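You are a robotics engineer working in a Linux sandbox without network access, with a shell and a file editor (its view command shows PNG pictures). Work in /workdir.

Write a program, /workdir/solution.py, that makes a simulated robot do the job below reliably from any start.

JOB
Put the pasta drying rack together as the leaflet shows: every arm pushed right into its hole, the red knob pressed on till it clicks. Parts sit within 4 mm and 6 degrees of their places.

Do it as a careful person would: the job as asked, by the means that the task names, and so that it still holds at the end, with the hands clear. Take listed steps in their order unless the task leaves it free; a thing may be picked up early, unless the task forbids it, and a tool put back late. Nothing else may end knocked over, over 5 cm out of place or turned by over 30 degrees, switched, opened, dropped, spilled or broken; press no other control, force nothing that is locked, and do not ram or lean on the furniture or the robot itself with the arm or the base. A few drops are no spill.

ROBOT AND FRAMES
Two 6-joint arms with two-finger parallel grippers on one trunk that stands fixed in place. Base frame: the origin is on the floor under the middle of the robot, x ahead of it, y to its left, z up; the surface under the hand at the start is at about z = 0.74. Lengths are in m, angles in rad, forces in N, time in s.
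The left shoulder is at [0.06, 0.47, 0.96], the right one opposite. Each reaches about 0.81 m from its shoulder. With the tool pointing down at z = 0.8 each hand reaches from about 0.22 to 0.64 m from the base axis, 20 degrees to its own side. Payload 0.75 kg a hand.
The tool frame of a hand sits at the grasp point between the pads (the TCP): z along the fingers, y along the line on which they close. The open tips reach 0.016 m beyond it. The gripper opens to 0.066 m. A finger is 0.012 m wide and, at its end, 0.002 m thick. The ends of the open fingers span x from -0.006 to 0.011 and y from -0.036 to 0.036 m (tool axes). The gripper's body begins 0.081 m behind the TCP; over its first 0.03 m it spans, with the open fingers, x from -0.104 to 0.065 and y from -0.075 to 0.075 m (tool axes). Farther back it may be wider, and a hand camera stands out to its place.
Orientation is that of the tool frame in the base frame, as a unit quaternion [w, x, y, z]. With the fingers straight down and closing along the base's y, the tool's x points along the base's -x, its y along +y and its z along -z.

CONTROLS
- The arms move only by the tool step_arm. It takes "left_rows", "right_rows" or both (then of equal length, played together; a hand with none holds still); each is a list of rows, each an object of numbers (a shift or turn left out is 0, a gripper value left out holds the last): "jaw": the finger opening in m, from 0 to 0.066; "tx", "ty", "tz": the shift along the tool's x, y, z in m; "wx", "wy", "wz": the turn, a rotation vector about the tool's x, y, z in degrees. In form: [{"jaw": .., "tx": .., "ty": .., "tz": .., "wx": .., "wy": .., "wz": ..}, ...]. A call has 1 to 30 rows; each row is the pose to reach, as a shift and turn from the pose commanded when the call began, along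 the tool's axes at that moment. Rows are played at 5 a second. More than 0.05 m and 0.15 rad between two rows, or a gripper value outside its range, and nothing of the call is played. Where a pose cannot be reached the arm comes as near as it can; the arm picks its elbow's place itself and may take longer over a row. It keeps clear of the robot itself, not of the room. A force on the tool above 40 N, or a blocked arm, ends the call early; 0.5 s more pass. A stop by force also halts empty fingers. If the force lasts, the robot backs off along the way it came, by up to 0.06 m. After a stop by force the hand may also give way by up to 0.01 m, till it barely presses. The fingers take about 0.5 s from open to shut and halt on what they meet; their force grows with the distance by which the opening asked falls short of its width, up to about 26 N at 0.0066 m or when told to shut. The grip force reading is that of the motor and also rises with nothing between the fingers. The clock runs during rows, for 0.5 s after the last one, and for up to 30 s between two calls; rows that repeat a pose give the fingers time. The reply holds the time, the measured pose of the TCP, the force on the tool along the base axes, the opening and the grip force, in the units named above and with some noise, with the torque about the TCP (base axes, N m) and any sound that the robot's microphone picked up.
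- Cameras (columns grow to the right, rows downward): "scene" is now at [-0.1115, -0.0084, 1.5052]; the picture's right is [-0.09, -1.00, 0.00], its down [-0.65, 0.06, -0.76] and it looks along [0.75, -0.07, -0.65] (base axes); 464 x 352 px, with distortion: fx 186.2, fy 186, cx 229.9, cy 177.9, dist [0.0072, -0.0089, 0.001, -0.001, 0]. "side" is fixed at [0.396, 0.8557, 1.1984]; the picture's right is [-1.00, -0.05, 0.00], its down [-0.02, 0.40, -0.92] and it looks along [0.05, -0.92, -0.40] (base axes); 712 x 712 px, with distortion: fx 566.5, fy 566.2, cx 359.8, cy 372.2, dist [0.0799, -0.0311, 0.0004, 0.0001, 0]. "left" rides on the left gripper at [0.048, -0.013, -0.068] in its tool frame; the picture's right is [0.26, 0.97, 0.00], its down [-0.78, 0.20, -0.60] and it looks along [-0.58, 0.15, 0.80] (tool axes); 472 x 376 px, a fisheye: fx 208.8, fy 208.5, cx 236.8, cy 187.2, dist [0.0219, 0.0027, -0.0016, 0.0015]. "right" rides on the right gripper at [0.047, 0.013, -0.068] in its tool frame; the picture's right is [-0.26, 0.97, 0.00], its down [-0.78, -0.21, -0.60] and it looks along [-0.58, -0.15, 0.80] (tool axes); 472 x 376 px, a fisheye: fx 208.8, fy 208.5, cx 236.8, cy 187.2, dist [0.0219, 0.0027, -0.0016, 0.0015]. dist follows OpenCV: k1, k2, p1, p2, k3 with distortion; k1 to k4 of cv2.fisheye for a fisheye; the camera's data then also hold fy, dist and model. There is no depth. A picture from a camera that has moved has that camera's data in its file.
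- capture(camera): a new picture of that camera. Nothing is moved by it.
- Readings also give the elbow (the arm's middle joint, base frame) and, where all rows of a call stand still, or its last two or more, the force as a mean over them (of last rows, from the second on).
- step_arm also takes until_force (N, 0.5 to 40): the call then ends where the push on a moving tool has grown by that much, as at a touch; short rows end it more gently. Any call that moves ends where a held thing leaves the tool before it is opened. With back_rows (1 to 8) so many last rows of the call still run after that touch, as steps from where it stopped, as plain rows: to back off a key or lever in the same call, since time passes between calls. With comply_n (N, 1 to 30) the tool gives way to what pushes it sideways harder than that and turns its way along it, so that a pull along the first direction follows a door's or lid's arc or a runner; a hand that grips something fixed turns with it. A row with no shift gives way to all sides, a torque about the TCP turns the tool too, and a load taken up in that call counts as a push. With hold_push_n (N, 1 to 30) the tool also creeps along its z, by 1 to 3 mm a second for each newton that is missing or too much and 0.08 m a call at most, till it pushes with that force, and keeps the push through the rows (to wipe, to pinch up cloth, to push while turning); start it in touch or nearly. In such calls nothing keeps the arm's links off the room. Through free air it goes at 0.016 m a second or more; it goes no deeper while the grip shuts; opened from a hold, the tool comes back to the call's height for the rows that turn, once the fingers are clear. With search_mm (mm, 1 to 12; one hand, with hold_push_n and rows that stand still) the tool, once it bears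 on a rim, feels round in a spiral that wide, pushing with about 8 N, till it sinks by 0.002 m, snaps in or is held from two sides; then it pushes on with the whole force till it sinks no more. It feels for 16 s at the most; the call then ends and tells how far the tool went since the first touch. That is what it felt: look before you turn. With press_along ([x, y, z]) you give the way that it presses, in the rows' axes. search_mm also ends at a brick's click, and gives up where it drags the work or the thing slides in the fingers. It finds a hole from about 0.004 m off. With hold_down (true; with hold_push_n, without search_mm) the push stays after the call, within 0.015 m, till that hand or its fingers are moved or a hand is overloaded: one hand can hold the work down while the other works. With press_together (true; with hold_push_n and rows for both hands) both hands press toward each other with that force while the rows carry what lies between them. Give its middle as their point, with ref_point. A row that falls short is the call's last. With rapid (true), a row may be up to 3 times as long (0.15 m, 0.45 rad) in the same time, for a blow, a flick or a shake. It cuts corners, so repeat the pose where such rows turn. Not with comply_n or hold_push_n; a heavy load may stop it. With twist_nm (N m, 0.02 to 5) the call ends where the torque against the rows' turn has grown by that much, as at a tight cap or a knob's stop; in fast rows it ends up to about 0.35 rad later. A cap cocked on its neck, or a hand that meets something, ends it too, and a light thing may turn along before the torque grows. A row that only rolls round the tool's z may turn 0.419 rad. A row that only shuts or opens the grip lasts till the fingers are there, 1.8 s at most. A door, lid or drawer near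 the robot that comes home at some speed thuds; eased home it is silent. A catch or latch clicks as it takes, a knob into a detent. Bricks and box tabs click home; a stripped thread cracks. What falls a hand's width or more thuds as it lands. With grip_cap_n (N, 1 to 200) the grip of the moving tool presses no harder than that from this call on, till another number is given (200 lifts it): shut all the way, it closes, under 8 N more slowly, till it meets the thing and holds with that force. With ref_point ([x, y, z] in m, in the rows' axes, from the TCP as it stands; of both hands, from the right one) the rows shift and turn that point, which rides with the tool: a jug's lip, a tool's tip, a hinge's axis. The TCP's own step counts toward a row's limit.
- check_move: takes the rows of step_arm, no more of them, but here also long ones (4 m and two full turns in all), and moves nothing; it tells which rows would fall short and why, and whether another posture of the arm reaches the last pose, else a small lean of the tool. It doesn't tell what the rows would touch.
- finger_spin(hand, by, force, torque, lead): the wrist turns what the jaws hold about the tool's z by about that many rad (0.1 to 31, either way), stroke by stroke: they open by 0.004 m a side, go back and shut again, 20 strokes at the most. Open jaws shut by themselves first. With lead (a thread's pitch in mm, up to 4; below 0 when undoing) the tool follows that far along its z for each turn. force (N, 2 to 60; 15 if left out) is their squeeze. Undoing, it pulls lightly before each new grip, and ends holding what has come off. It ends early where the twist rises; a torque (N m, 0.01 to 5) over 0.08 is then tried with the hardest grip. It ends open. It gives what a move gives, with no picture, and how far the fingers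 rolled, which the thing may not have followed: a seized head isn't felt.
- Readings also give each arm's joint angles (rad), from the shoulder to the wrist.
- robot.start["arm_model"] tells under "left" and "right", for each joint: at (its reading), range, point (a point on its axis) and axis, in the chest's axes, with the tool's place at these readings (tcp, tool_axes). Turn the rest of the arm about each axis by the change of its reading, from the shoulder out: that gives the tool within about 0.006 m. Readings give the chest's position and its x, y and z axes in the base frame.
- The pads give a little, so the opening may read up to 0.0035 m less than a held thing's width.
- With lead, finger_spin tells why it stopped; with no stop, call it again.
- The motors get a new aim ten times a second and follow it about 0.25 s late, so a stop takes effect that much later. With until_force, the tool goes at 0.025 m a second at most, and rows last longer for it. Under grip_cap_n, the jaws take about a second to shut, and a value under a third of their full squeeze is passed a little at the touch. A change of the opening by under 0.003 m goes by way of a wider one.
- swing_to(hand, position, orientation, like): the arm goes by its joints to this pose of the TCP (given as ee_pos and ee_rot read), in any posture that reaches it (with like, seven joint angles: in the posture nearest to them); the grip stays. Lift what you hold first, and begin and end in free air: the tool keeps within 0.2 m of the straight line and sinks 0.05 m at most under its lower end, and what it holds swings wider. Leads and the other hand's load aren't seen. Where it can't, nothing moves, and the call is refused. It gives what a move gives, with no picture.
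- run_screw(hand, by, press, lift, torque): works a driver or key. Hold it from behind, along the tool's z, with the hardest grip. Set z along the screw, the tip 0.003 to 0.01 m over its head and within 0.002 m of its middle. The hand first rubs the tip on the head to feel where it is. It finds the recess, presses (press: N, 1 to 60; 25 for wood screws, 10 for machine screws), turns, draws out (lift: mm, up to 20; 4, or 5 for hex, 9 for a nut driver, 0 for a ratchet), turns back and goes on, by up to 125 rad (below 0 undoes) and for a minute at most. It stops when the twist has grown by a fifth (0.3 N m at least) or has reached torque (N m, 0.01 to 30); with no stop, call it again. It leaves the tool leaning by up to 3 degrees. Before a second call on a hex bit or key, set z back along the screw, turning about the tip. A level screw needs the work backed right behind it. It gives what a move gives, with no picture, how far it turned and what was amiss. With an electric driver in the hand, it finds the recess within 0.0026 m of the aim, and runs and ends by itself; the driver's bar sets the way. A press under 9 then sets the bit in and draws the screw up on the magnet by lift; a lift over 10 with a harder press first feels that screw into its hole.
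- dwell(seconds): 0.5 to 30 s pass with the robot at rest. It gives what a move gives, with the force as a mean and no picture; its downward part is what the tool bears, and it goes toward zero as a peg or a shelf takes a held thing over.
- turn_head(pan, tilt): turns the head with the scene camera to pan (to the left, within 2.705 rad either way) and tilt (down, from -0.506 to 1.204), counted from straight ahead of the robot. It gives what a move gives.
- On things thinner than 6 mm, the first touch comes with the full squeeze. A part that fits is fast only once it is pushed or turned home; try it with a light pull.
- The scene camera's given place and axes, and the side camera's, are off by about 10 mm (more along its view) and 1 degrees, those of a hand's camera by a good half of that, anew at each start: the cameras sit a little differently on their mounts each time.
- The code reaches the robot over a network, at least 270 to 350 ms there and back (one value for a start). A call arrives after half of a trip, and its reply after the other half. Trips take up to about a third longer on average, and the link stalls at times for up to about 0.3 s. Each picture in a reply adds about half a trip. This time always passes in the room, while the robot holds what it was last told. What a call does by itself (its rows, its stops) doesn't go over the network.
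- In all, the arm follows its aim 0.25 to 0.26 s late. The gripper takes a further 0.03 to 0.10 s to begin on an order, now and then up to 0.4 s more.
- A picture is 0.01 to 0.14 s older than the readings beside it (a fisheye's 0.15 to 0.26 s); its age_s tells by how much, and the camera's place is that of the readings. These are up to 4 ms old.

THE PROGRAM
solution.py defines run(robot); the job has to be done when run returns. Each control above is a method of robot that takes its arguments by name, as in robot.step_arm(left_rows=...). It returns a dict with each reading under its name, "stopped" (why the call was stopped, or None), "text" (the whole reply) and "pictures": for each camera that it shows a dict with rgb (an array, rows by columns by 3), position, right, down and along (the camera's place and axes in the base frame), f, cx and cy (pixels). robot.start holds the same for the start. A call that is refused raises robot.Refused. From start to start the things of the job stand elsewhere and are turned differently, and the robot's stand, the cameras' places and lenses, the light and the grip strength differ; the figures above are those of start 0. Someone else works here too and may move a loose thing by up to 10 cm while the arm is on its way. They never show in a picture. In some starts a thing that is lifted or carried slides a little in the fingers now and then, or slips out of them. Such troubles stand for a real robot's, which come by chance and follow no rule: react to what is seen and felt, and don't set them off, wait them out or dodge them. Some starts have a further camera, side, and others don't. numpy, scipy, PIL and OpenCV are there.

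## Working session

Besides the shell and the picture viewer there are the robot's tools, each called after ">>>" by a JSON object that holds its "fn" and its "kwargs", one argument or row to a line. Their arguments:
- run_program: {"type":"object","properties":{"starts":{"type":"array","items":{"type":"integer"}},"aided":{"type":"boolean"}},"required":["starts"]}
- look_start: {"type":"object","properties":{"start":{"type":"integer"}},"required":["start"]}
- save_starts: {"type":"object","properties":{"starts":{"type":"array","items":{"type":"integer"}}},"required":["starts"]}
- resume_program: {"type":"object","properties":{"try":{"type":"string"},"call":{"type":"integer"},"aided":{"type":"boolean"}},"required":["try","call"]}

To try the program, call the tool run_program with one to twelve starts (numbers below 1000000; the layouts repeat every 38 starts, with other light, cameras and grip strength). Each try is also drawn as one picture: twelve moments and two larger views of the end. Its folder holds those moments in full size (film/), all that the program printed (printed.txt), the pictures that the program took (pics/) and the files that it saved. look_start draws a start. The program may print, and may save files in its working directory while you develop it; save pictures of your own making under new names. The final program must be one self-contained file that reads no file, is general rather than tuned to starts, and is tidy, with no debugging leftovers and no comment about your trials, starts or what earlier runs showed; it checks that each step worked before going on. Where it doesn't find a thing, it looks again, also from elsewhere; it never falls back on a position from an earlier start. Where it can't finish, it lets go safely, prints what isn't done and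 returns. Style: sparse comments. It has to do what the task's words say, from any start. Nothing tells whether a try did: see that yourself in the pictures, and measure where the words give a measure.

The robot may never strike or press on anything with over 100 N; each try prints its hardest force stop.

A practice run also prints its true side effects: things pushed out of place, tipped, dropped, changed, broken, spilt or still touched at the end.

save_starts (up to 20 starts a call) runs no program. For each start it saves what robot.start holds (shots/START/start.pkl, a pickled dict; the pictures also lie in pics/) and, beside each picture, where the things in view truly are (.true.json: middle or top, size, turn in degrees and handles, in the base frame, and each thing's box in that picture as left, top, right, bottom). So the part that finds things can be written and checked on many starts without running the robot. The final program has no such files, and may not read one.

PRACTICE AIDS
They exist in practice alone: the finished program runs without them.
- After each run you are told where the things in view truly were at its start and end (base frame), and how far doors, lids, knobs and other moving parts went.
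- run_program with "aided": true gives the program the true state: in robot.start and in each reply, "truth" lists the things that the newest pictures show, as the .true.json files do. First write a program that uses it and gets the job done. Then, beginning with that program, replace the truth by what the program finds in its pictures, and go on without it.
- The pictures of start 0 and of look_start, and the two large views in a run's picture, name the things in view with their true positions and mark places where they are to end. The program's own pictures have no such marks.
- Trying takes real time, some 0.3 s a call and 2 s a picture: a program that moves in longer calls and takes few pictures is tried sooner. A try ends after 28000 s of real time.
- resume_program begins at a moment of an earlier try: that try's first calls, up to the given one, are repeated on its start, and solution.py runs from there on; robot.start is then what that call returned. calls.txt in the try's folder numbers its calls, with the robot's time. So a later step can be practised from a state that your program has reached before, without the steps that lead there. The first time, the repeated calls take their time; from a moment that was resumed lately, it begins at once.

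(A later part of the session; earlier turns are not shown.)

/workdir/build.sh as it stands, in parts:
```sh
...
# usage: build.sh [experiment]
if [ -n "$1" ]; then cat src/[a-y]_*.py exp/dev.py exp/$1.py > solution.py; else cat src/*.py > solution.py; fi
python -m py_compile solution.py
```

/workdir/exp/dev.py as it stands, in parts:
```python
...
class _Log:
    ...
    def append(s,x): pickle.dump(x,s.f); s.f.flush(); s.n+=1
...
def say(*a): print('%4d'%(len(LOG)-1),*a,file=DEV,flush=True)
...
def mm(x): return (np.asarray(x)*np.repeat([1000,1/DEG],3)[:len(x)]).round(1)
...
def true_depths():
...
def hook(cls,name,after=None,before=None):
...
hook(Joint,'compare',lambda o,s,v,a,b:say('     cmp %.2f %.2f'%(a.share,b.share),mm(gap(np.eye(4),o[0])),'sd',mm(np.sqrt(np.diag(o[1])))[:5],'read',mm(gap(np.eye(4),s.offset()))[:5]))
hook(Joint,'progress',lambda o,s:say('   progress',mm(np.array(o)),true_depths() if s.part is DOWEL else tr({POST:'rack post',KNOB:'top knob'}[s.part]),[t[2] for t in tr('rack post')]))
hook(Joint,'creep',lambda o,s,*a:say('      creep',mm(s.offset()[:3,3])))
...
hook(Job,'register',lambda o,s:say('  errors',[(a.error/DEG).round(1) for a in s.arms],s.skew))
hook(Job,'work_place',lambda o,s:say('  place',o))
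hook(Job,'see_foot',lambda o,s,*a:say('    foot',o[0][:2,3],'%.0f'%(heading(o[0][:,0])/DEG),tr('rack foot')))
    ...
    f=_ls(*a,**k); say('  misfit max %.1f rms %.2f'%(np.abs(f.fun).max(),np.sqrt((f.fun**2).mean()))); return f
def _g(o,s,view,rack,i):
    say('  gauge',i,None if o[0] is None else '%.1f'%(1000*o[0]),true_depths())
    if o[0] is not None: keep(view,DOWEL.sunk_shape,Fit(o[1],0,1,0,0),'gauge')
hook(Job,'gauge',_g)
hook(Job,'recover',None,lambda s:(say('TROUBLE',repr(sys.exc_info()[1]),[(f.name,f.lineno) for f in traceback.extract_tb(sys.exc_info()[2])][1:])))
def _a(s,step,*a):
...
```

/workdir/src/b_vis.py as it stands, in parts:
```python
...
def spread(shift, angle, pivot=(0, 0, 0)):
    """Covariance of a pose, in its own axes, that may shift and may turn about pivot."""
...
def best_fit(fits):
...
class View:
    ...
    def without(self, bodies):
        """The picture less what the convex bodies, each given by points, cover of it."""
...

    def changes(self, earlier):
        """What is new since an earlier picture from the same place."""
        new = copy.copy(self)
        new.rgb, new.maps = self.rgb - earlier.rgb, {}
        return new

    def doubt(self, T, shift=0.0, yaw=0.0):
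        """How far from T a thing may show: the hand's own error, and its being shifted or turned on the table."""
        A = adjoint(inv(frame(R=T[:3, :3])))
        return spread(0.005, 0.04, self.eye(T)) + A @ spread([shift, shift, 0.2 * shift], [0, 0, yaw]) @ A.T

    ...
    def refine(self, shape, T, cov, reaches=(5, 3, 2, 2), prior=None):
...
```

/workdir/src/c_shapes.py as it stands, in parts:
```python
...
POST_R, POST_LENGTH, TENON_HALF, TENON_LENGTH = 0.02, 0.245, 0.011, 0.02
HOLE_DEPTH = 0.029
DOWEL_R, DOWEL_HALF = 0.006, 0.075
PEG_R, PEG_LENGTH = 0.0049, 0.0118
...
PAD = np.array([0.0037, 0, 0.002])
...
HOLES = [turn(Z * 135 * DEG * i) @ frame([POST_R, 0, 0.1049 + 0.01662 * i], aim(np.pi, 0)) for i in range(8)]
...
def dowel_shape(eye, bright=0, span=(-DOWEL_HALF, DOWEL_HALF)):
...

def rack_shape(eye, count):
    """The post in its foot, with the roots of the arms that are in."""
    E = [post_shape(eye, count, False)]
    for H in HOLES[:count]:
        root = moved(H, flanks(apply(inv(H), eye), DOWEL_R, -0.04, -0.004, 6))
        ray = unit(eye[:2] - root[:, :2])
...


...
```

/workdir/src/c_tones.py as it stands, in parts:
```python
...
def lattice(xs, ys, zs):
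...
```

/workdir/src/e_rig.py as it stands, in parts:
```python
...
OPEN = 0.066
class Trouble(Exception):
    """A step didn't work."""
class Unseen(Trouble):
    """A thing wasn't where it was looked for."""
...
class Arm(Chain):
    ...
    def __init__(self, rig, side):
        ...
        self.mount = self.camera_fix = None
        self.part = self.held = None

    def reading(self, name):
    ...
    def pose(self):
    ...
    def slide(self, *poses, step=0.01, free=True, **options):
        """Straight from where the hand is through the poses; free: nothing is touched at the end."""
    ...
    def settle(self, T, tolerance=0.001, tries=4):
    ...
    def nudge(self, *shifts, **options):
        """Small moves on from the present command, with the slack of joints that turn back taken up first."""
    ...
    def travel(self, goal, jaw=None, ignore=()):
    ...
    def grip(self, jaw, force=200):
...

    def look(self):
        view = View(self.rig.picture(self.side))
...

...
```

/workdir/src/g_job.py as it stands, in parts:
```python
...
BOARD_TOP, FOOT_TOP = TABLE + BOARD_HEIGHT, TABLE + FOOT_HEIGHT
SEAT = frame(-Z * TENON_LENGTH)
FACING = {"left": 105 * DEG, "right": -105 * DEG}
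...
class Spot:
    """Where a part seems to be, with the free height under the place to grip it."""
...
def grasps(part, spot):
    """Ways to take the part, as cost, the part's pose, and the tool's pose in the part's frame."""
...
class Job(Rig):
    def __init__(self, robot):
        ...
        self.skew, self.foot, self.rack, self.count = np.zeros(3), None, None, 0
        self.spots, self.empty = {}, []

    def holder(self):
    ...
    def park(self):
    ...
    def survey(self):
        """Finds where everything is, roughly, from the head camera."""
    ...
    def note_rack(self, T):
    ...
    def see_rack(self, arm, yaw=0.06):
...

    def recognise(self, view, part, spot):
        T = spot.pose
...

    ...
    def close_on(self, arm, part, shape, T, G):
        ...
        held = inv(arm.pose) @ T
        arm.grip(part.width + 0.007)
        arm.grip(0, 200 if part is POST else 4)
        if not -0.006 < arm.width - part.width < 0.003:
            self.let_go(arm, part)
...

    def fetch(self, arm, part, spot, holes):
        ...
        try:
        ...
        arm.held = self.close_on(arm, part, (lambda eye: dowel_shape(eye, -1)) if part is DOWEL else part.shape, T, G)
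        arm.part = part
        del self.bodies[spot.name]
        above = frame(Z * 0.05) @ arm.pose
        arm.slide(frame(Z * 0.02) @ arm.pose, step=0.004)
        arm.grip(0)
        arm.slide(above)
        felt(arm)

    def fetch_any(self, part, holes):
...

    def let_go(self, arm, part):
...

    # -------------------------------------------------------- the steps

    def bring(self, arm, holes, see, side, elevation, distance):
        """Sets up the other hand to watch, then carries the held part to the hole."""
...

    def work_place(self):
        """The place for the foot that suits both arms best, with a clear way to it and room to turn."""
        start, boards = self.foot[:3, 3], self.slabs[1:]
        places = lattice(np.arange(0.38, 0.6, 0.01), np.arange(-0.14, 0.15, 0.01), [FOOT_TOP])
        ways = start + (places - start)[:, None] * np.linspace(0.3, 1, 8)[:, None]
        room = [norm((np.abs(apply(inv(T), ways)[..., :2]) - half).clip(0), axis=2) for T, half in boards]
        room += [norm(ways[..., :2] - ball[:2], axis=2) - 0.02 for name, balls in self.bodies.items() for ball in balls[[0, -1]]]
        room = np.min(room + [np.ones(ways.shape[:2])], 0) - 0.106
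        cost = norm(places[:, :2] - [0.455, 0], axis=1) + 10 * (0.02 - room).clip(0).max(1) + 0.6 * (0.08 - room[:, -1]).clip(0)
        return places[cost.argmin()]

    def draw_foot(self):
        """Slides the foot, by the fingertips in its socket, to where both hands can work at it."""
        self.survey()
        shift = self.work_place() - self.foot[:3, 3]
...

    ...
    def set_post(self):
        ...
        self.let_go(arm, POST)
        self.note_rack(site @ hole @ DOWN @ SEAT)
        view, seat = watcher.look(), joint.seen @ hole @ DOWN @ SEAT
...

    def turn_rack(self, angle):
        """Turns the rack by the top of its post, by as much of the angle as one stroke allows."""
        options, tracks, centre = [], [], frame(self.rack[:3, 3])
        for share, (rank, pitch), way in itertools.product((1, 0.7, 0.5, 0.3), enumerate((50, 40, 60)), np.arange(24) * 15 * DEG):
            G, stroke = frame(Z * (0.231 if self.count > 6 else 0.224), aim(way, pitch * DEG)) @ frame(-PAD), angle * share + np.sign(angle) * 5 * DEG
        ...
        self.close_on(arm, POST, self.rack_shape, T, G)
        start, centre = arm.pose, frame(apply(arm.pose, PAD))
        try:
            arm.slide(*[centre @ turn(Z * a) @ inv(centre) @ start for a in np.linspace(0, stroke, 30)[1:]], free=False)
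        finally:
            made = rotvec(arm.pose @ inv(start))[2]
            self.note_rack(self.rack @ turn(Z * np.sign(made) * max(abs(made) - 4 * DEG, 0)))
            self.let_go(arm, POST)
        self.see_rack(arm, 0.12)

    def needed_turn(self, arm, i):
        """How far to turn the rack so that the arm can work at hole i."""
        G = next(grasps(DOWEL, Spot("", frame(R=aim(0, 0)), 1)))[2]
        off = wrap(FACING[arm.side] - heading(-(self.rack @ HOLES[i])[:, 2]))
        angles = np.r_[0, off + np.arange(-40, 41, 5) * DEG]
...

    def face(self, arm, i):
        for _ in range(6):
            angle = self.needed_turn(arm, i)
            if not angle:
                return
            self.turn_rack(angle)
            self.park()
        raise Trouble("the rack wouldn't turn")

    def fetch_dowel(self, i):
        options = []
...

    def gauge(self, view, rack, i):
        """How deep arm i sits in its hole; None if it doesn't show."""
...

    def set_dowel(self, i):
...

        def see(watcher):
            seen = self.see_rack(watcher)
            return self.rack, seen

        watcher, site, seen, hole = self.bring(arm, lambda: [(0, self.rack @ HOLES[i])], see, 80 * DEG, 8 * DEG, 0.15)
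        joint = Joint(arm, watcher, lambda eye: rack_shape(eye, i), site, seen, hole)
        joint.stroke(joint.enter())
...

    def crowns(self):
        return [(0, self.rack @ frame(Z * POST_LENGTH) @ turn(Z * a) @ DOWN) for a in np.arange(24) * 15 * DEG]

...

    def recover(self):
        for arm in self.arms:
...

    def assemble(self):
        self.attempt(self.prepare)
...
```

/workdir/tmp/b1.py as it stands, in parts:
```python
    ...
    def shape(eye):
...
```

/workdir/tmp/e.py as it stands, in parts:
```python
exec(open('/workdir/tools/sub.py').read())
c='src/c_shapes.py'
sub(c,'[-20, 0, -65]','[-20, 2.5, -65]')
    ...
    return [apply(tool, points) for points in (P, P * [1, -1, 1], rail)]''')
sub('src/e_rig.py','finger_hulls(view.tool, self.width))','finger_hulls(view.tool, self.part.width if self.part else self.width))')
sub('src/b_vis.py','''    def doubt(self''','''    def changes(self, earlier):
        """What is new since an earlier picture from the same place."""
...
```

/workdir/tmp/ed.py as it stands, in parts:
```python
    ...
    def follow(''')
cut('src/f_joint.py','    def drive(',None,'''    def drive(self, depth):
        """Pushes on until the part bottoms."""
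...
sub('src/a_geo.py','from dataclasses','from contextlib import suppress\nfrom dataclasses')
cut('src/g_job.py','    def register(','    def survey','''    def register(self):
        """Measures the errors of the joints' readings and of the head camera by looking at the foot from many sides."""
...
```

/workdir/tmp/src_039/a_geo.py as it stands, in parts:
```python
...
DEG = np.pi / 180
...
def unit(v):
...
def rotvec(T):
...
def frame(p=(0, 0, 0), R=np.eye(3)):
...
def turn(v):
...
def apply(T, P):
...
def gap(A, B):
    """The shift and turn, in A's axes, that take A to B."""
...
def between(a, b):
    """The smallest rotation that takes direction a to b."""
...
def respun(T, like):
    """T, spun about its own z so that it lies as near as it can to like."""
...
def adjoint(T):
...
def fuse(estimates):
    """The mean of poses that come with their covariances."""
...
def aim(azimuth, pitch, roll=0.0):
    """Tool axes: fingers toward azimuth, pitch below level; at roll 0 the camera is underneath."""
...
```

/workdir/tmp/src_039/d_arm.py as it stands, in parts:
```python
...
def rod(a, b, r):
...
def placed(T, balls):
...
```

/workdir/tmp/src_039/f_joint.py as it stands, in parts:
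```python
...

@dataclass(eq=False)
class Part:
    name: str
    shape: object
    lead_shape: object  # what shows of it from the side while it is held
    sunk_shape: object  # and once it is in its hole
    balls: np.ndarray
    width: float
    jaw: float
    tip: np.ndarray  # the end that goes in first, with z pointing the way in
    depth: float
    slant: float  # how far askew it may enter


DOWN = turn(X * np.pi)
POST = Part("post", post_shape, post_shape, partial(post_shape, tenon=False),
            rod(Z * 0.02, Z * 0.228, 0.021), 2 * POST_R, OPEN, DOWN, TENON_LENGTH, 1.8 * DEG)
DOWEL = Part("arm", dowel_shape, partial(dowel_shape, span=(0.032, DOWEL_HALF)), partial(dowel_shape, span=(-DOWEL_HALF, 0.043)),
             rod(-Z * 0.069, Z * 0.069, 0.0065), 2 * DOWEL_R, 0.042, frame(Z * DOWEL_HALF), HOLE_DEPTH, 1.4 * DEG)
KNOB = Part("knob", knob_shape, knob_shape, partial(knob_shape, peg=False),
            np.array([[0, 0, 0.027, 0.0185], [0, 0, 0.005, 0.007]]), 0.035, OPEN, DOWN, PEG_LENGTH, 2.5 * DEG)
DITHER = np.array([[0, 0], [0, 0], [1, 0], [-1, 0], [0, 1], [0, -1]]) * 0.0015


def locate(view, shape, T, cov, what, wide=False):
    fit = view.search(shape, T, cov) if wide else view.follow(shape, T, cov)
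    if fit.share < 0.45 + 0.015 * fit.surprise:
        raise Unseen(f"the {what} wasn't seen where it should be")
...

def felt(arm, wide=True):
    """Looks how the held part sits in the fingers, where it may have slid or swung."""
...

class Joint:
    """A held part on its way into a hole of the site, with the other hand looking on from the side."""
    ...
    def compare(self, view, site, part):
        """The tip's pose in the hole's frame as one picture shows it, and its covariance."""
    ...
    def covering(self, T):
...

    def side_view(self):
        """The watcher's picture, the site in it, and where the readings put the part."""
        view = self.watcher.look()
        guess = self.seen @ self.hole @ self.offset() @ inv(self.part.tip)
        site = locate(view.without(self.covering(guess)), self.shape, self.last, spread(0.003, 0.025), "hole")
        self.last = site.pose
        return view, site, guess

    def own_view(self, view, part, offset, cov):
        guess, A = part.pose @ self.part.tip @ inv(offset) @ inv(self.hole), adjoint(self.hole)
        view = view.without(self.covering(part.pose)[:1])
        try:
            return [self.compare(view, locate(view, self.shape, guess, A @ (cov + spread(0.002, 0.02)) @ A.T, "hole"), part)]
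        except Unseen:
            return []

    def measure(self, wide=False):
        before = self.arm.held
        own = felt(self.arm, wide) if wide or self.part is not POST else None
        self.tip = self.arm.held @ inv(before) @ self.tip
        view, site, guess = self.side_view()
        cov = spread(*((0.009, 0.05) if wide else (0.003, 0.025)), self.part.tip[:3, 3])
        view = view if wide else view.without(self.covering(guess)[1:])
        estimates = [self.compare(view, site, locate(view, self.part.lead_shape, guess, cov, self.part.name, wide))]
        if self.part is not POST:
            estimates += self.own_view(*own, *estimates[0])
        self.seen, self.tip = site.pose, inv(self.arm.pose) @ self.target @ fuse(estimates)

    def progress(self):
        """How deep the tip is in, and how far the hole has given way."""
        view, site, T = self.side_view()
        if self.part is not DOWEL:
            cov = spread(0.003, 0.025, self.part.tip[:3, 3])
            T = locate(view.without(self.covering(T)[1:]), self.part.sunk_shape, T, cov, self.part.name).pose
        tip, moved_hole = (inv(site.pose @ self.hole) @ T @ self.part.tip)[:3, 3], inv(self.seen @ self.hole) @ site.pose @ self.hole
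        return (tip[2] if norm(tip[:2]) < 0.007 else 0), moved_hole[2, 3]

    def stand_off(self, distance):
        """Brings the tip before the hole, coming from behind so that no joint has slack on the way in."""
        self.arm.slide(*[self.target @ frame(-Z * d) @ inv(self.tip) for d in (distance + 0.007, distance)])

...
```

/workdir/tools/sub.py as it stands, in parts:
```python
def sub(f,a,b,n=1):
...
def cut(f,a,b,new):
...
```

View /workdir/tmp/a.png

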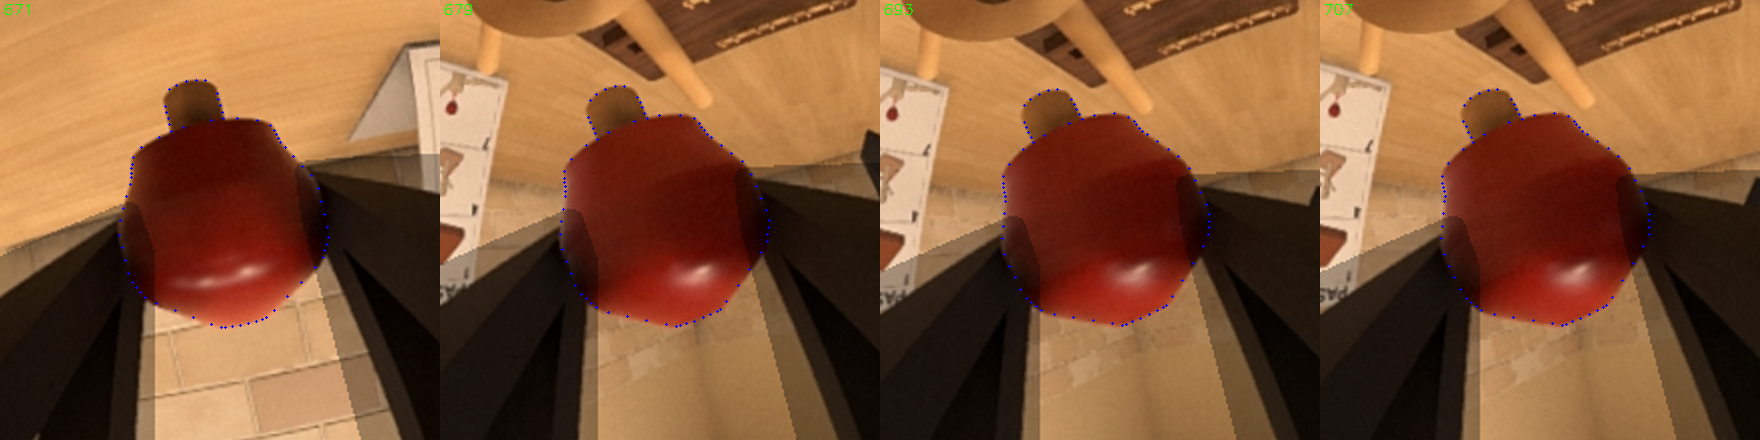

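```bash
cd /workdir && rm -rf tmp/src_040 && cp -r src tmp/src_040 && python - <<'E'
exec(open('tools/sub.py').read())
cut('src/b_vis.py','    def changes(self','    def doubt(','')
sub('src/c_shapes.py','''def rack_shape(eye, count):''','''def held_dowel_shape(eye):
    return np.vstack([dowel_shape(eye, span=span) for span in ((0.032, DOWEL_HALF), (-DOWEL_HALF, -0.025))])


def rack_shape(eye, count):''')
sub('src/e_rig.py','''        self.part = self.held = None
''','''        self.part = self.held = self.origin = None
''')
sub('src/e_rig.py','''    def look(self):''','''    def clasp(self, width, gently):
        """Shuts with full force; gently at first, for a thing that tips easily."""
        self.grip(width + 0.007)
        if gently:
            self.grip(0, 4)
        before = self.reading("grasp_force")
        self.grip(0)
        if gently and self.reading("grasp_force") < before + 3:
            self.grip(width + 0.004)
            self.grip(0)

    def look(self):''')
cut('src/f_joint.py','@dataclass(eq=False)','def locate(','''@dataclass(eq=False)
class Part:
    name: str
    shape: object
    lead_shape: object  # what shows of it from the side while it is held
    sunk_shape: object  # and once it is in its hole
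    balls: np.ndarray
    width: float
    jaw: float
    tip: np.ndarray  # the end that goes in first, with z pointing the way in
    depth: float
    slant: float  # how far askew it may enter
    slip: tuple  # how far it may shift and turn in the fingers, its axis being z and the jaws' line y


DOWN = turn(X * np.pi)
POST = Part("post", post_shape, post_shape, partial(post_shape, tenon=False), rod(Z * 0.02, Z * 0.228, 0.021),
            2 * POST_R, OPEN, DOWN, TENON_LENGTH, 1.8 * DEG, ([0.008, 0.001, 0.016], [0.02, 0.12, 0.04]))
DOWEL = Part("arm", dowel_shape, held_dowel_shape, partial(dowel_shape, span=(-DOWEL_HALF, 0.043)),
             rod(-Z * 0.069, Z * 0.069, 0.0065), 2 * DOWEL_R, 0.042, frame(Z * DOWEL_HALF), HOLE_DEPTH, 1.4 * DEG,
             ([0.002, 0.001, 0.01], [0.02, 0.05, 0.01]))
KNOB = Part("knob", knob_shape, knob_shape, partial(knob_shape, peg=False), np.array([[0, 0, 0.027, 0.0185], [0, 0, 0.005, 0.007]]),
            0.035, OPEN, DOWN, PEG_LENGTH, 2.5 * DEG, ([0.005, 0.001, 0.005], [0.15, 0.15, 0.01]))
DITHER = np.array([[0, 0], [0, 0], [1, 0], [-1, 0], [0, 1], [0, -1]]) * 0.0015


''')
cut('src/f_joint.py','def felt(','class Joint:','''def in_fingers(T, shift, angle):
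    """Covariance of the pose T in the hand, in its own axes, for a part that shifts and turns between the pads."""
    A = adjoint(inv(T) @ frame(PAD, between(Z, T[:3, 2])))
    return A @ spread(shift, angle) @ A.T


def felt(arm, wide=True):
    """Looks how the held part sits in the fingers, where it may have slid or swung."""
    view = arm.look()
    guess, cov = view.tool @ arm.held, in_fingers(arm.held, *arm.part.slip)
    fit = locate(view, arm.part.shape, guess, cov if wide else cov / 3, "held " + arm.part.name, wide)
    arm.held = inv(view.tool) @ (fit.pose if arm.part is POST else respun(fit.pose, guess))
    return view, fit


''')
cut('src/f_joint.py','    def side_view(self):',None,'''    def side_view(self):
        """The watcher's picture, the site in it, and where the readings put the part."""
        view = self.watcher.look()
        guess = self.seen @ self.hole @ self.offset() @ inv(self.part.tip)
        bare = view.without(self.covering(guess))
        try:
            site = locate(bare, self.shape, self.last, spread(0.003, 0.025), "hole")
        except Unseen:
            site = locate(bare, self.shape, self.last, spread(0.012, 0.05), "hole", True)
        self.last = site.pose
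        return view, site, guess

    def own_view(self, view, part, offset, cov):
        guess, A = part.pose @ self.part.tip @ inv(offset) @ inv(self.hole), adjoint(self.hole)
        view, swing = view.without(self.covering(part.pose)[:1]), in_fingers(self.arm.held @ self.part.tip, 0, Y * 0.05)
        try:
            site = locate(view, self.shape, guess, A @ (cov + swing + spread(0.002, 0.02)) @ A.T, "hole")
        except Unseen:
            return []
        offset, cov = self.compare(view, site, part)
        return [(offset, cov + swing)]

    def measure(self, wide=False):
        """Corrects the tip's place from both hands' pictures; tells whether all that should show it did."""
        arm, before = self.arm, self.arm.held
        own = felt(arm, wide) if wide or self.part is not POST else None
        if wide or self.part is KNOB:
            self.tip = arm.held @ inv(before) @ self.tip
        view, site, guess = self.side_view()
        cov = spread(*((0.008, 0.04) if wide else (0.003, 0.025)), self.part.tip[:3, 3])
        cov += in_fingers(arm.held, 0, Y * (0.1 if wide else 0.02))
        view = view if wide else view.without(self.covering(guess)[1:])
        part = locate(view, self.part.lead_shape, guess, cov, self.part.name, wide)
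        estimates = [self.compare(view, site, part)]
        if self.part is not POST:
            estimates += self.own_view(*own, *estimates[0])
        self.seen, self.tip = site.pose, inv(arm.pose) @ self.target @ fuse(estimates)
        if self.part is DOWEL:
            # The hand's own camera can't tell how a dowel has swung between the pads.
            swing = rotvec(between(arm.held[:3, 2], arm.pose[:3, :3].T @ part.pose[:3, 2]))[1]
            arm.held = frame(PAD) @ turn(Y * swing) @ frame(-PAD) @ arm.held
        return len(estimates) > 1 or self.part is POST

    def progress(self):
        """Where the tip is in the hole's frame, and how far the hole has given way."""
        view, site, T = self.side_view()
        if self.part is not DOWEL:
            cov = spread(0.003, 0.025, self.part.tip[:3, 3])
            T = locate(view.without(self.covering(T)[1:]), self.part.sunk_shape, T, cov, self.part.name).pose
        hole = site.pose @ self.hole
        return (inv(hole) @ T @ self.part.tip)[:3, 3], (inv(self.seen @ self.hole) @ hole)[2, 3]

    def stand_off(self, distance):
        """Brings the tip before the hole, coming from behind so that no joint has slack on the way in."""
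        self.arm.slide(*[self.target @ frame(-Z * d) @ inv(self.tip) for d in (distance + 0.007, distance)])

    def creep(self, aside, advance):
        x = self.offset()[:3, 3]
        self.arm.nudge(self.target[:3, :3] @ np.r_[0.8 * (aside - x[:2]) * (x[2] < -0.001), advance])

    def push(self, distance):
        n = int(abs(distance) / 0.004) + 1
        self.arm.nudge(*np.outer(np.arange(1, n + 1) / n, self.target[:3, 2] * distance))

    def back_off(self, distance):
        if self.offset()[2, 3] > -distance:
            self.push(-distance - self.offset()[2, 3])

    def align(self):
        for k in range(6):
            self.stand_off(0.013)
            sure = self.measure()
            x = gap(frame(-Z * 0.013), self.offset())
            if norm(x[:3]) < 0.005 and norm(x[3:]) < self.part.slant * (1 + k / 4) and (sure or k > 2):
                return
        raise Trouble(f"the {self.part.name} wouldn't line up")

    def try_hole(self, aside):
        self.align()
        for _ in range(7):
            x = self.offset()[:3, 3]
            if x[2] > -0.005 and norm(x[:2] - aside) < 0.0007:
                break
            self.creep(aside, np.clip(0.6 * (-0.003 - x[2]), -0.003, 0.004))
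        for _ in range(3):
            self.creep(aside, 0.004)
        tip = self.progress()[0]
        if 0.0025 < tip[2] <= 0.006:
            self.push(0.005)
            tip = self.progress()[0]
        return tip[2] if norm(tip[:2]) < 0.007 else 0

    def enter(self):
        """Gets the tip a little way into the hole, and tells how far."""
        try:
            self.measure(wide=True)
            for aside in DITHER:
                depth = self.try_hole(aside)
                if depth > 0.006:
                    return depth
                self.back_off(0.008)
            raise Trouble(f"the {self.part.name} wouldn't go in")
        except Trouble:
            self.back_off(0.03)
            raise

    def drive(self, depth):
        """Pushes on until the part bottoms."""
        with suppress(Trouble):
            self.push(self.part.depth - depth + 0.002)
            for _ in range(6):
                before, depth = depth, self.progress()[0][2]
                if depth > self.part.depth - 0.002 or depth < before + 0.0005:
                    break
                self.push(0.004)

    def stroke(self, depth):
        """Sends a dowel home with fingers that slide along it: held fast, it would wedge in the loose post."""
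        self.arm.grip(0, 1)
        with suppress(Trouble):
            for _ in range(4):
                self.push(max(HOLE_DEPTH + 0.005 - depth, 0.006))
                (_, _, depth), give = self.progress()
                if depth > HOLE_DEPTH + 0.005 or give > 0.012 and depth > 0.015:
                    break
''')
f='src/g_job.py'
sub(f,'''        self.spots, self.empty = {}, []
''','''        self.spots, self.empty, self.tries = {}, [], 0
''')
sub(f,'''        arm.grip(part.width + 0.007)
        arm.grip(0, 200 if part is POST else 4)
''','''        arm.clasp(part.width, part is KNOB)
''')
sub(f,'''        arm.part = part
        del self.bodies[spot.name]
        above = frame(Z * 0.05) @ arm.pose
        arm.slide(frame(Z * 0.02) @ arm.pose, step=0.004)
        arm.grip(0)
        arm.slide(above)
        felt(arm)
''','''        arm.part, arm.origin = part, arm.pose @ arm.held
        del self.bodies[spot.name]
        arm.slide(frame(Z * 0.05) @ arm.pose, step=0.006)
        felt(arm)
''')
sub(f,'''    # -------------------------------------------------------- the steps
''','''    def put_back(self, arm):
        T = frame(Z * 0.002) @ arm.origin @ inv(arm.held)
        q, ease = arm.ease([[frame(Z * 0.05) @ T, T]])
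        if ease[0] < 0:
            raise Trouble(f"the {arm.part.name} can't be put back")
        arm.travel(q[0, 0])
        arm.settle(frame(Z * 0.02) @ T, 0.002)
        arm.slide(T, step=0.004, free=False)
        self.let_go(arm, arm.part)

    # -------------------------------------------------------- the steps
''')
cut(f,'    def work_place(self):','    def draw_foot','''    def work_place(self):
        """The place for the foot that suits both arms best, with a clear way to it and room to turn."""
        start = self.foot[:3, 3]
        places = lattice(np.arange(0.38, 0.6, 0.01), np.arange(-0.14, 0.15, 0.01), [FOOT_TOP])
        ways = start + (places - start)[:, None] * np.linspace(0.3, 1, 8)[:, None]
        room = {k: norm((np.abs(apply(inv(T), ways)[..., :2]) - half).clip(0), axis=2) for k, (T, half) in enumerate(self.slabs[1:])}
        room.update({name: norm(ways[..., None, :2] - balls[:, :2], axis=3).min(2) - 0.02
                     for name, balls in self.bodies.items() if name != "rack"})
        cost = norm((places[:, :2] - HOME) * [1.5, 1], axis=1)
        cost += 10 * (0.126 - np.min([*room.values(), np.ones(ways.shape[:2])], 0)).clip(0).max(1)
        lasting = [r[:, -1] for name, r in room.items() if not str(name).startswith("post")]
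        return places[np.argmin(cost + 0.5 * (0.17 - np.min([*lasting, np.ones(len(places))], 0)).clip(0))]

''')
sub(f,'''SEAT = frame(''','''HOME = np.array([0.465, 0])
SEAT = frame(''')
cut(f,'''        self.note_rack(site @ hole @ DOWN @ SEAT)''','    def turn_rack','''        self.bodies["post"] = placed(site @ hole @ DOWN @ SEAT, POST.balls)
        seat = joint.last @ hole @ DOWN @ SEAT
        x = gap(seat, locate(watcher.look(), self.rack_shape, seat, spread(0.005, 0.04), "post", True).pose)
        if abs(x[2]) > 0.004 or norm(x[:2]) > 0.007:
            raise Trouble("the post isn't down in the foot")
        self.note_rack(site @ hole @ DOWN @ SEAT)

''')
sub(f,'''        """Turns the rack by the top of its post, by as much of the angle as one stroke allows."""
        options, tracks, centre = [], [], frame(self.rack[:3, 3])
''','''        """Turns the rack by the top of its post, by as much of the angle as one stroke allows, walking it toward its place."""
        options, tracks = [], []
''')
sub(f,'''        start, centre = arm.pose, frame(apply(arm.pose, PAD))
        try:
            arm.slide(*[centre @ turn(Z * a) @ inv(centre) @ start for a in np.linspace(0, stroke, 30)[1:]], free=False)
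        finally:
            made = rotvec(arm.pose @ inv(start))[2]
            self.note_rack(self.rack @ turn(Z * np.sign(made) * max(abs(made) - 4 * DEG, 0)))
''','''        start, centre, astray = arm.pose, apply(arm.pose, PAD), self.astray()
        shift = unit(astray) * min(norm(astray), 0.012 * abs(stroke))
        try:
            arm.slide(*[frame(centre + shift * t) @ turn(Z * stroke * t) @ frame(-centre) @ start
                        for t in np.linspace(0, 1, 30)[1:]], free=False)
        finally:
            made = rotvec(arm.pose @ inv(start))[2]
            self.note_rack(frame(shift * made / stroke) @ self.rack @ turn(Z * np.sign(made) * max(abs(made) - 4 * DEG, 0)))
''')
sub(f,'''    def draw_foot(self):''','''    def astray(self):
        return (self.work_place() - self.rack[:3, 3]) * [1, 1, 0]

    def draw_foot(self):''')
sub(f,'''        G = next(grasps(DOWEL, Spot("", frame(R=aim(0, 0)), 1)))[2]
''','''        G = inv(arm.held) if arm.part else next(grasps(DOWEL, Spot("", frame(R=aim(0, 0)), 1)))[2]
''')
cut(f,'    def face(self','    def fetch_dowel','''    def face(self, arm, i):
        for k in range(10):
            angle = self.needed_turn(arm, i)
            if not angle and (k > 4 or norm(self.astray() * [1.5, 1, 0]) < 0.06):
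                return
            self.turn_rack(angle or np.pi / 2)
            self.park()
        raise Trouble("the rack wouldn't turn")

''')
cut(f,'    def gauge(self','    def crowns','''    def insert_dowel(self, i):
        arm = self.holder()
        if arm:
            self.face(arm, i)
        arm = arm or self.fetch_dowel(i)
        watcher, site, seen, hole = self.bring(arm, lambda: [(0, self.rack @ HOLES[i])], self.see_site, 80 * DEG, 8 * DEG, 0.15)
        joint = Joint(arm, watcher, partial(rack_shape, count=i), site, seen, hole)
        joint.stroke(joint.enter())
        self.count = i + 1
        self.note_rack(self.rack)
        self.let_go(arm, DOWEL)

    def gauge(self, arm, i):
        """How deep arm i sits in its hole, and its pose."""
        view = arm.look()
        rack = locate(view, self.rack_shape, self.rack, view.doubt(self.rack, 0.008, 0.06), "rack", True).pose
        H, cov = rack @ HOLES[i], spread([0.0015, 0.0015, 0.002], 0.03, Z * 0.05)
        fit = best_fit(view.refine(DOWEL.sunk_shape, H @ frame(Z * (d - DOWEL_HALF)), cov) for d in np.arange(0.003, 0.034, 0.003))
        if fit.share < 0.45:
            raise Unseen(f"arm {i + 1} wasn't seen in its hole")
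        return apply(inv(H) @ fit.pose, Z * DOWEL_HALF)[2], respun(fit.pose, H)

    def seat_dowel(self, i):
        """Measures arm i from where it can be gripped, and strokes it on while it stands proud."""
        T, options = self.rack @ HOLES[i] @ frame(Z * (HOLE_DEPTH - DOWEL_HALF)), []
        for arm, angle in itertools.product(self.arms, (45, 55, 65)):
            G = turn(Y * angle * DEG) @ turn(Z * np.pi) @ frame(-PAD)
            q, ease = arm.ease([[T @ G @ frame(-Z * (0.05 + 0.01 * (self.tries % 3))), T @ G, T @ frame(Z * 0.015) @ G]])
            options.append((norm(q[0, 0] - arm.q) + 100 * (ease[0] < 0.02), arm, G, q[0, 0]))
        cost, arm, G, q = min(options, key=lambda option: option[0])
        if cost > 50:
            raise Trouble(f"arm {i + 1} is out of reach")
        arm.travel(q, DOWEL.jaw)
        for least in (0.0265, 0.026, 0.0255):
            depth, T = self.gauge(arm, i)
            if depth > least:
                return
            arm.slide(T @ G @ frame(-Z * 0.015))
            arm.settle(T @ G, 0.0015)
            arm.grip(DOWEL.width + 0.007)
            arm.grip(0, 1)
            arm.nudge(*np.outer(np.linspace(0.002, HOLE_DEPTH + 0.012 - depth, 8), T[:3, 2]))
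            self.let_go(arm, DOWEL)
        raise Trouble(f"arm {i + 1} wouldn't go right in")

    def set_dowel(self, i):
        self.survey()
        if self.count == i or len(self.spots[DOWEL]) > 7 - i:
            self.count = i
            self.insert_dowel(i)
        self.seat_dowel(i)

''')
sub(f,'''
        def see(watcher):
            seen = self.see_rack(watcher)
            return self.rack, seen

        watcher, site, seen, hole = self.bring(arm, self.crowns, see,''','''        watcher, site, seen, hole = self.bring(arm, self.crowns, self.see_site,''')
sub(f,'''    def recognise(self''','''    def see_site(self, arm):
        seen = self.see_rack(arm)
        return self.rack, seen

    def recognise(self''')
cut(f,'    def recover(self):','    def assemble','''    def recover(self, trouble):
        for arm in self.arms:
            if arm.part and arm.width < arm.part.width - 0.007:
                arm.part = None
            with suppress(Trouble):
                if not arm.part:
                    arm.grip(max(arm.width, DOWEL.jaw))
                arm.slide(frame(Z * 0.03) @ arm.pose @ frame(-Z * 0.03))
        if self.holder() and (isinstance(trouble, Stuck) and self.tries or self.tries == 3):
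            with suppress(Trouble):
                self.put_back(self.holder())

    def attempt(self, step, *arguments):
        for self.tries in range(TRIES):
            try:
                return step(*arguments)
            except Trouble as trouble:
                self.recover(trouble)
                if self.tries == TRIES - 1:
                    raise

''')
sub(f,'''HOME = np''','''TRIES = 7
HOME = np''')
d='exp/dev.py'
sub(d,"say('   progress',mm(np.array(o)),","say('   progress',mm(np.array([o[0][2],o[1]])),mm(o[0][:2]),'%.0fN'%s.arm.reading('grasp_force'),")
cut(d,'def _g(o,s','hook(Job,\'recover\'','''def _g(o,s,arm,i): say('  gauge',i,'%.1f'%(1000*o[0]),true_depths())
hook(Job,'gauge',_g)
hook(Job,'put_back',lambda o,s,a:say('PUT BACK'))
''')
sub(d,"hook(Job,'recover',None,lambda s:","hook(Job,'recover',None,lambda s,t:")
sub(d,"hook(Job,'work_place',lambda o,s:say('  place',o))","hook(Job,'work_place',lambda o,s:say('  place',o[:2],s.foot[:2,3]))")
E
./build.sh full; grep -n "post" src/g_job.py | grep bodies
```

```text
347:        self.bodies["post"] = placed(site @ hole @ DOWN @ SEAT, POST.balls)
```

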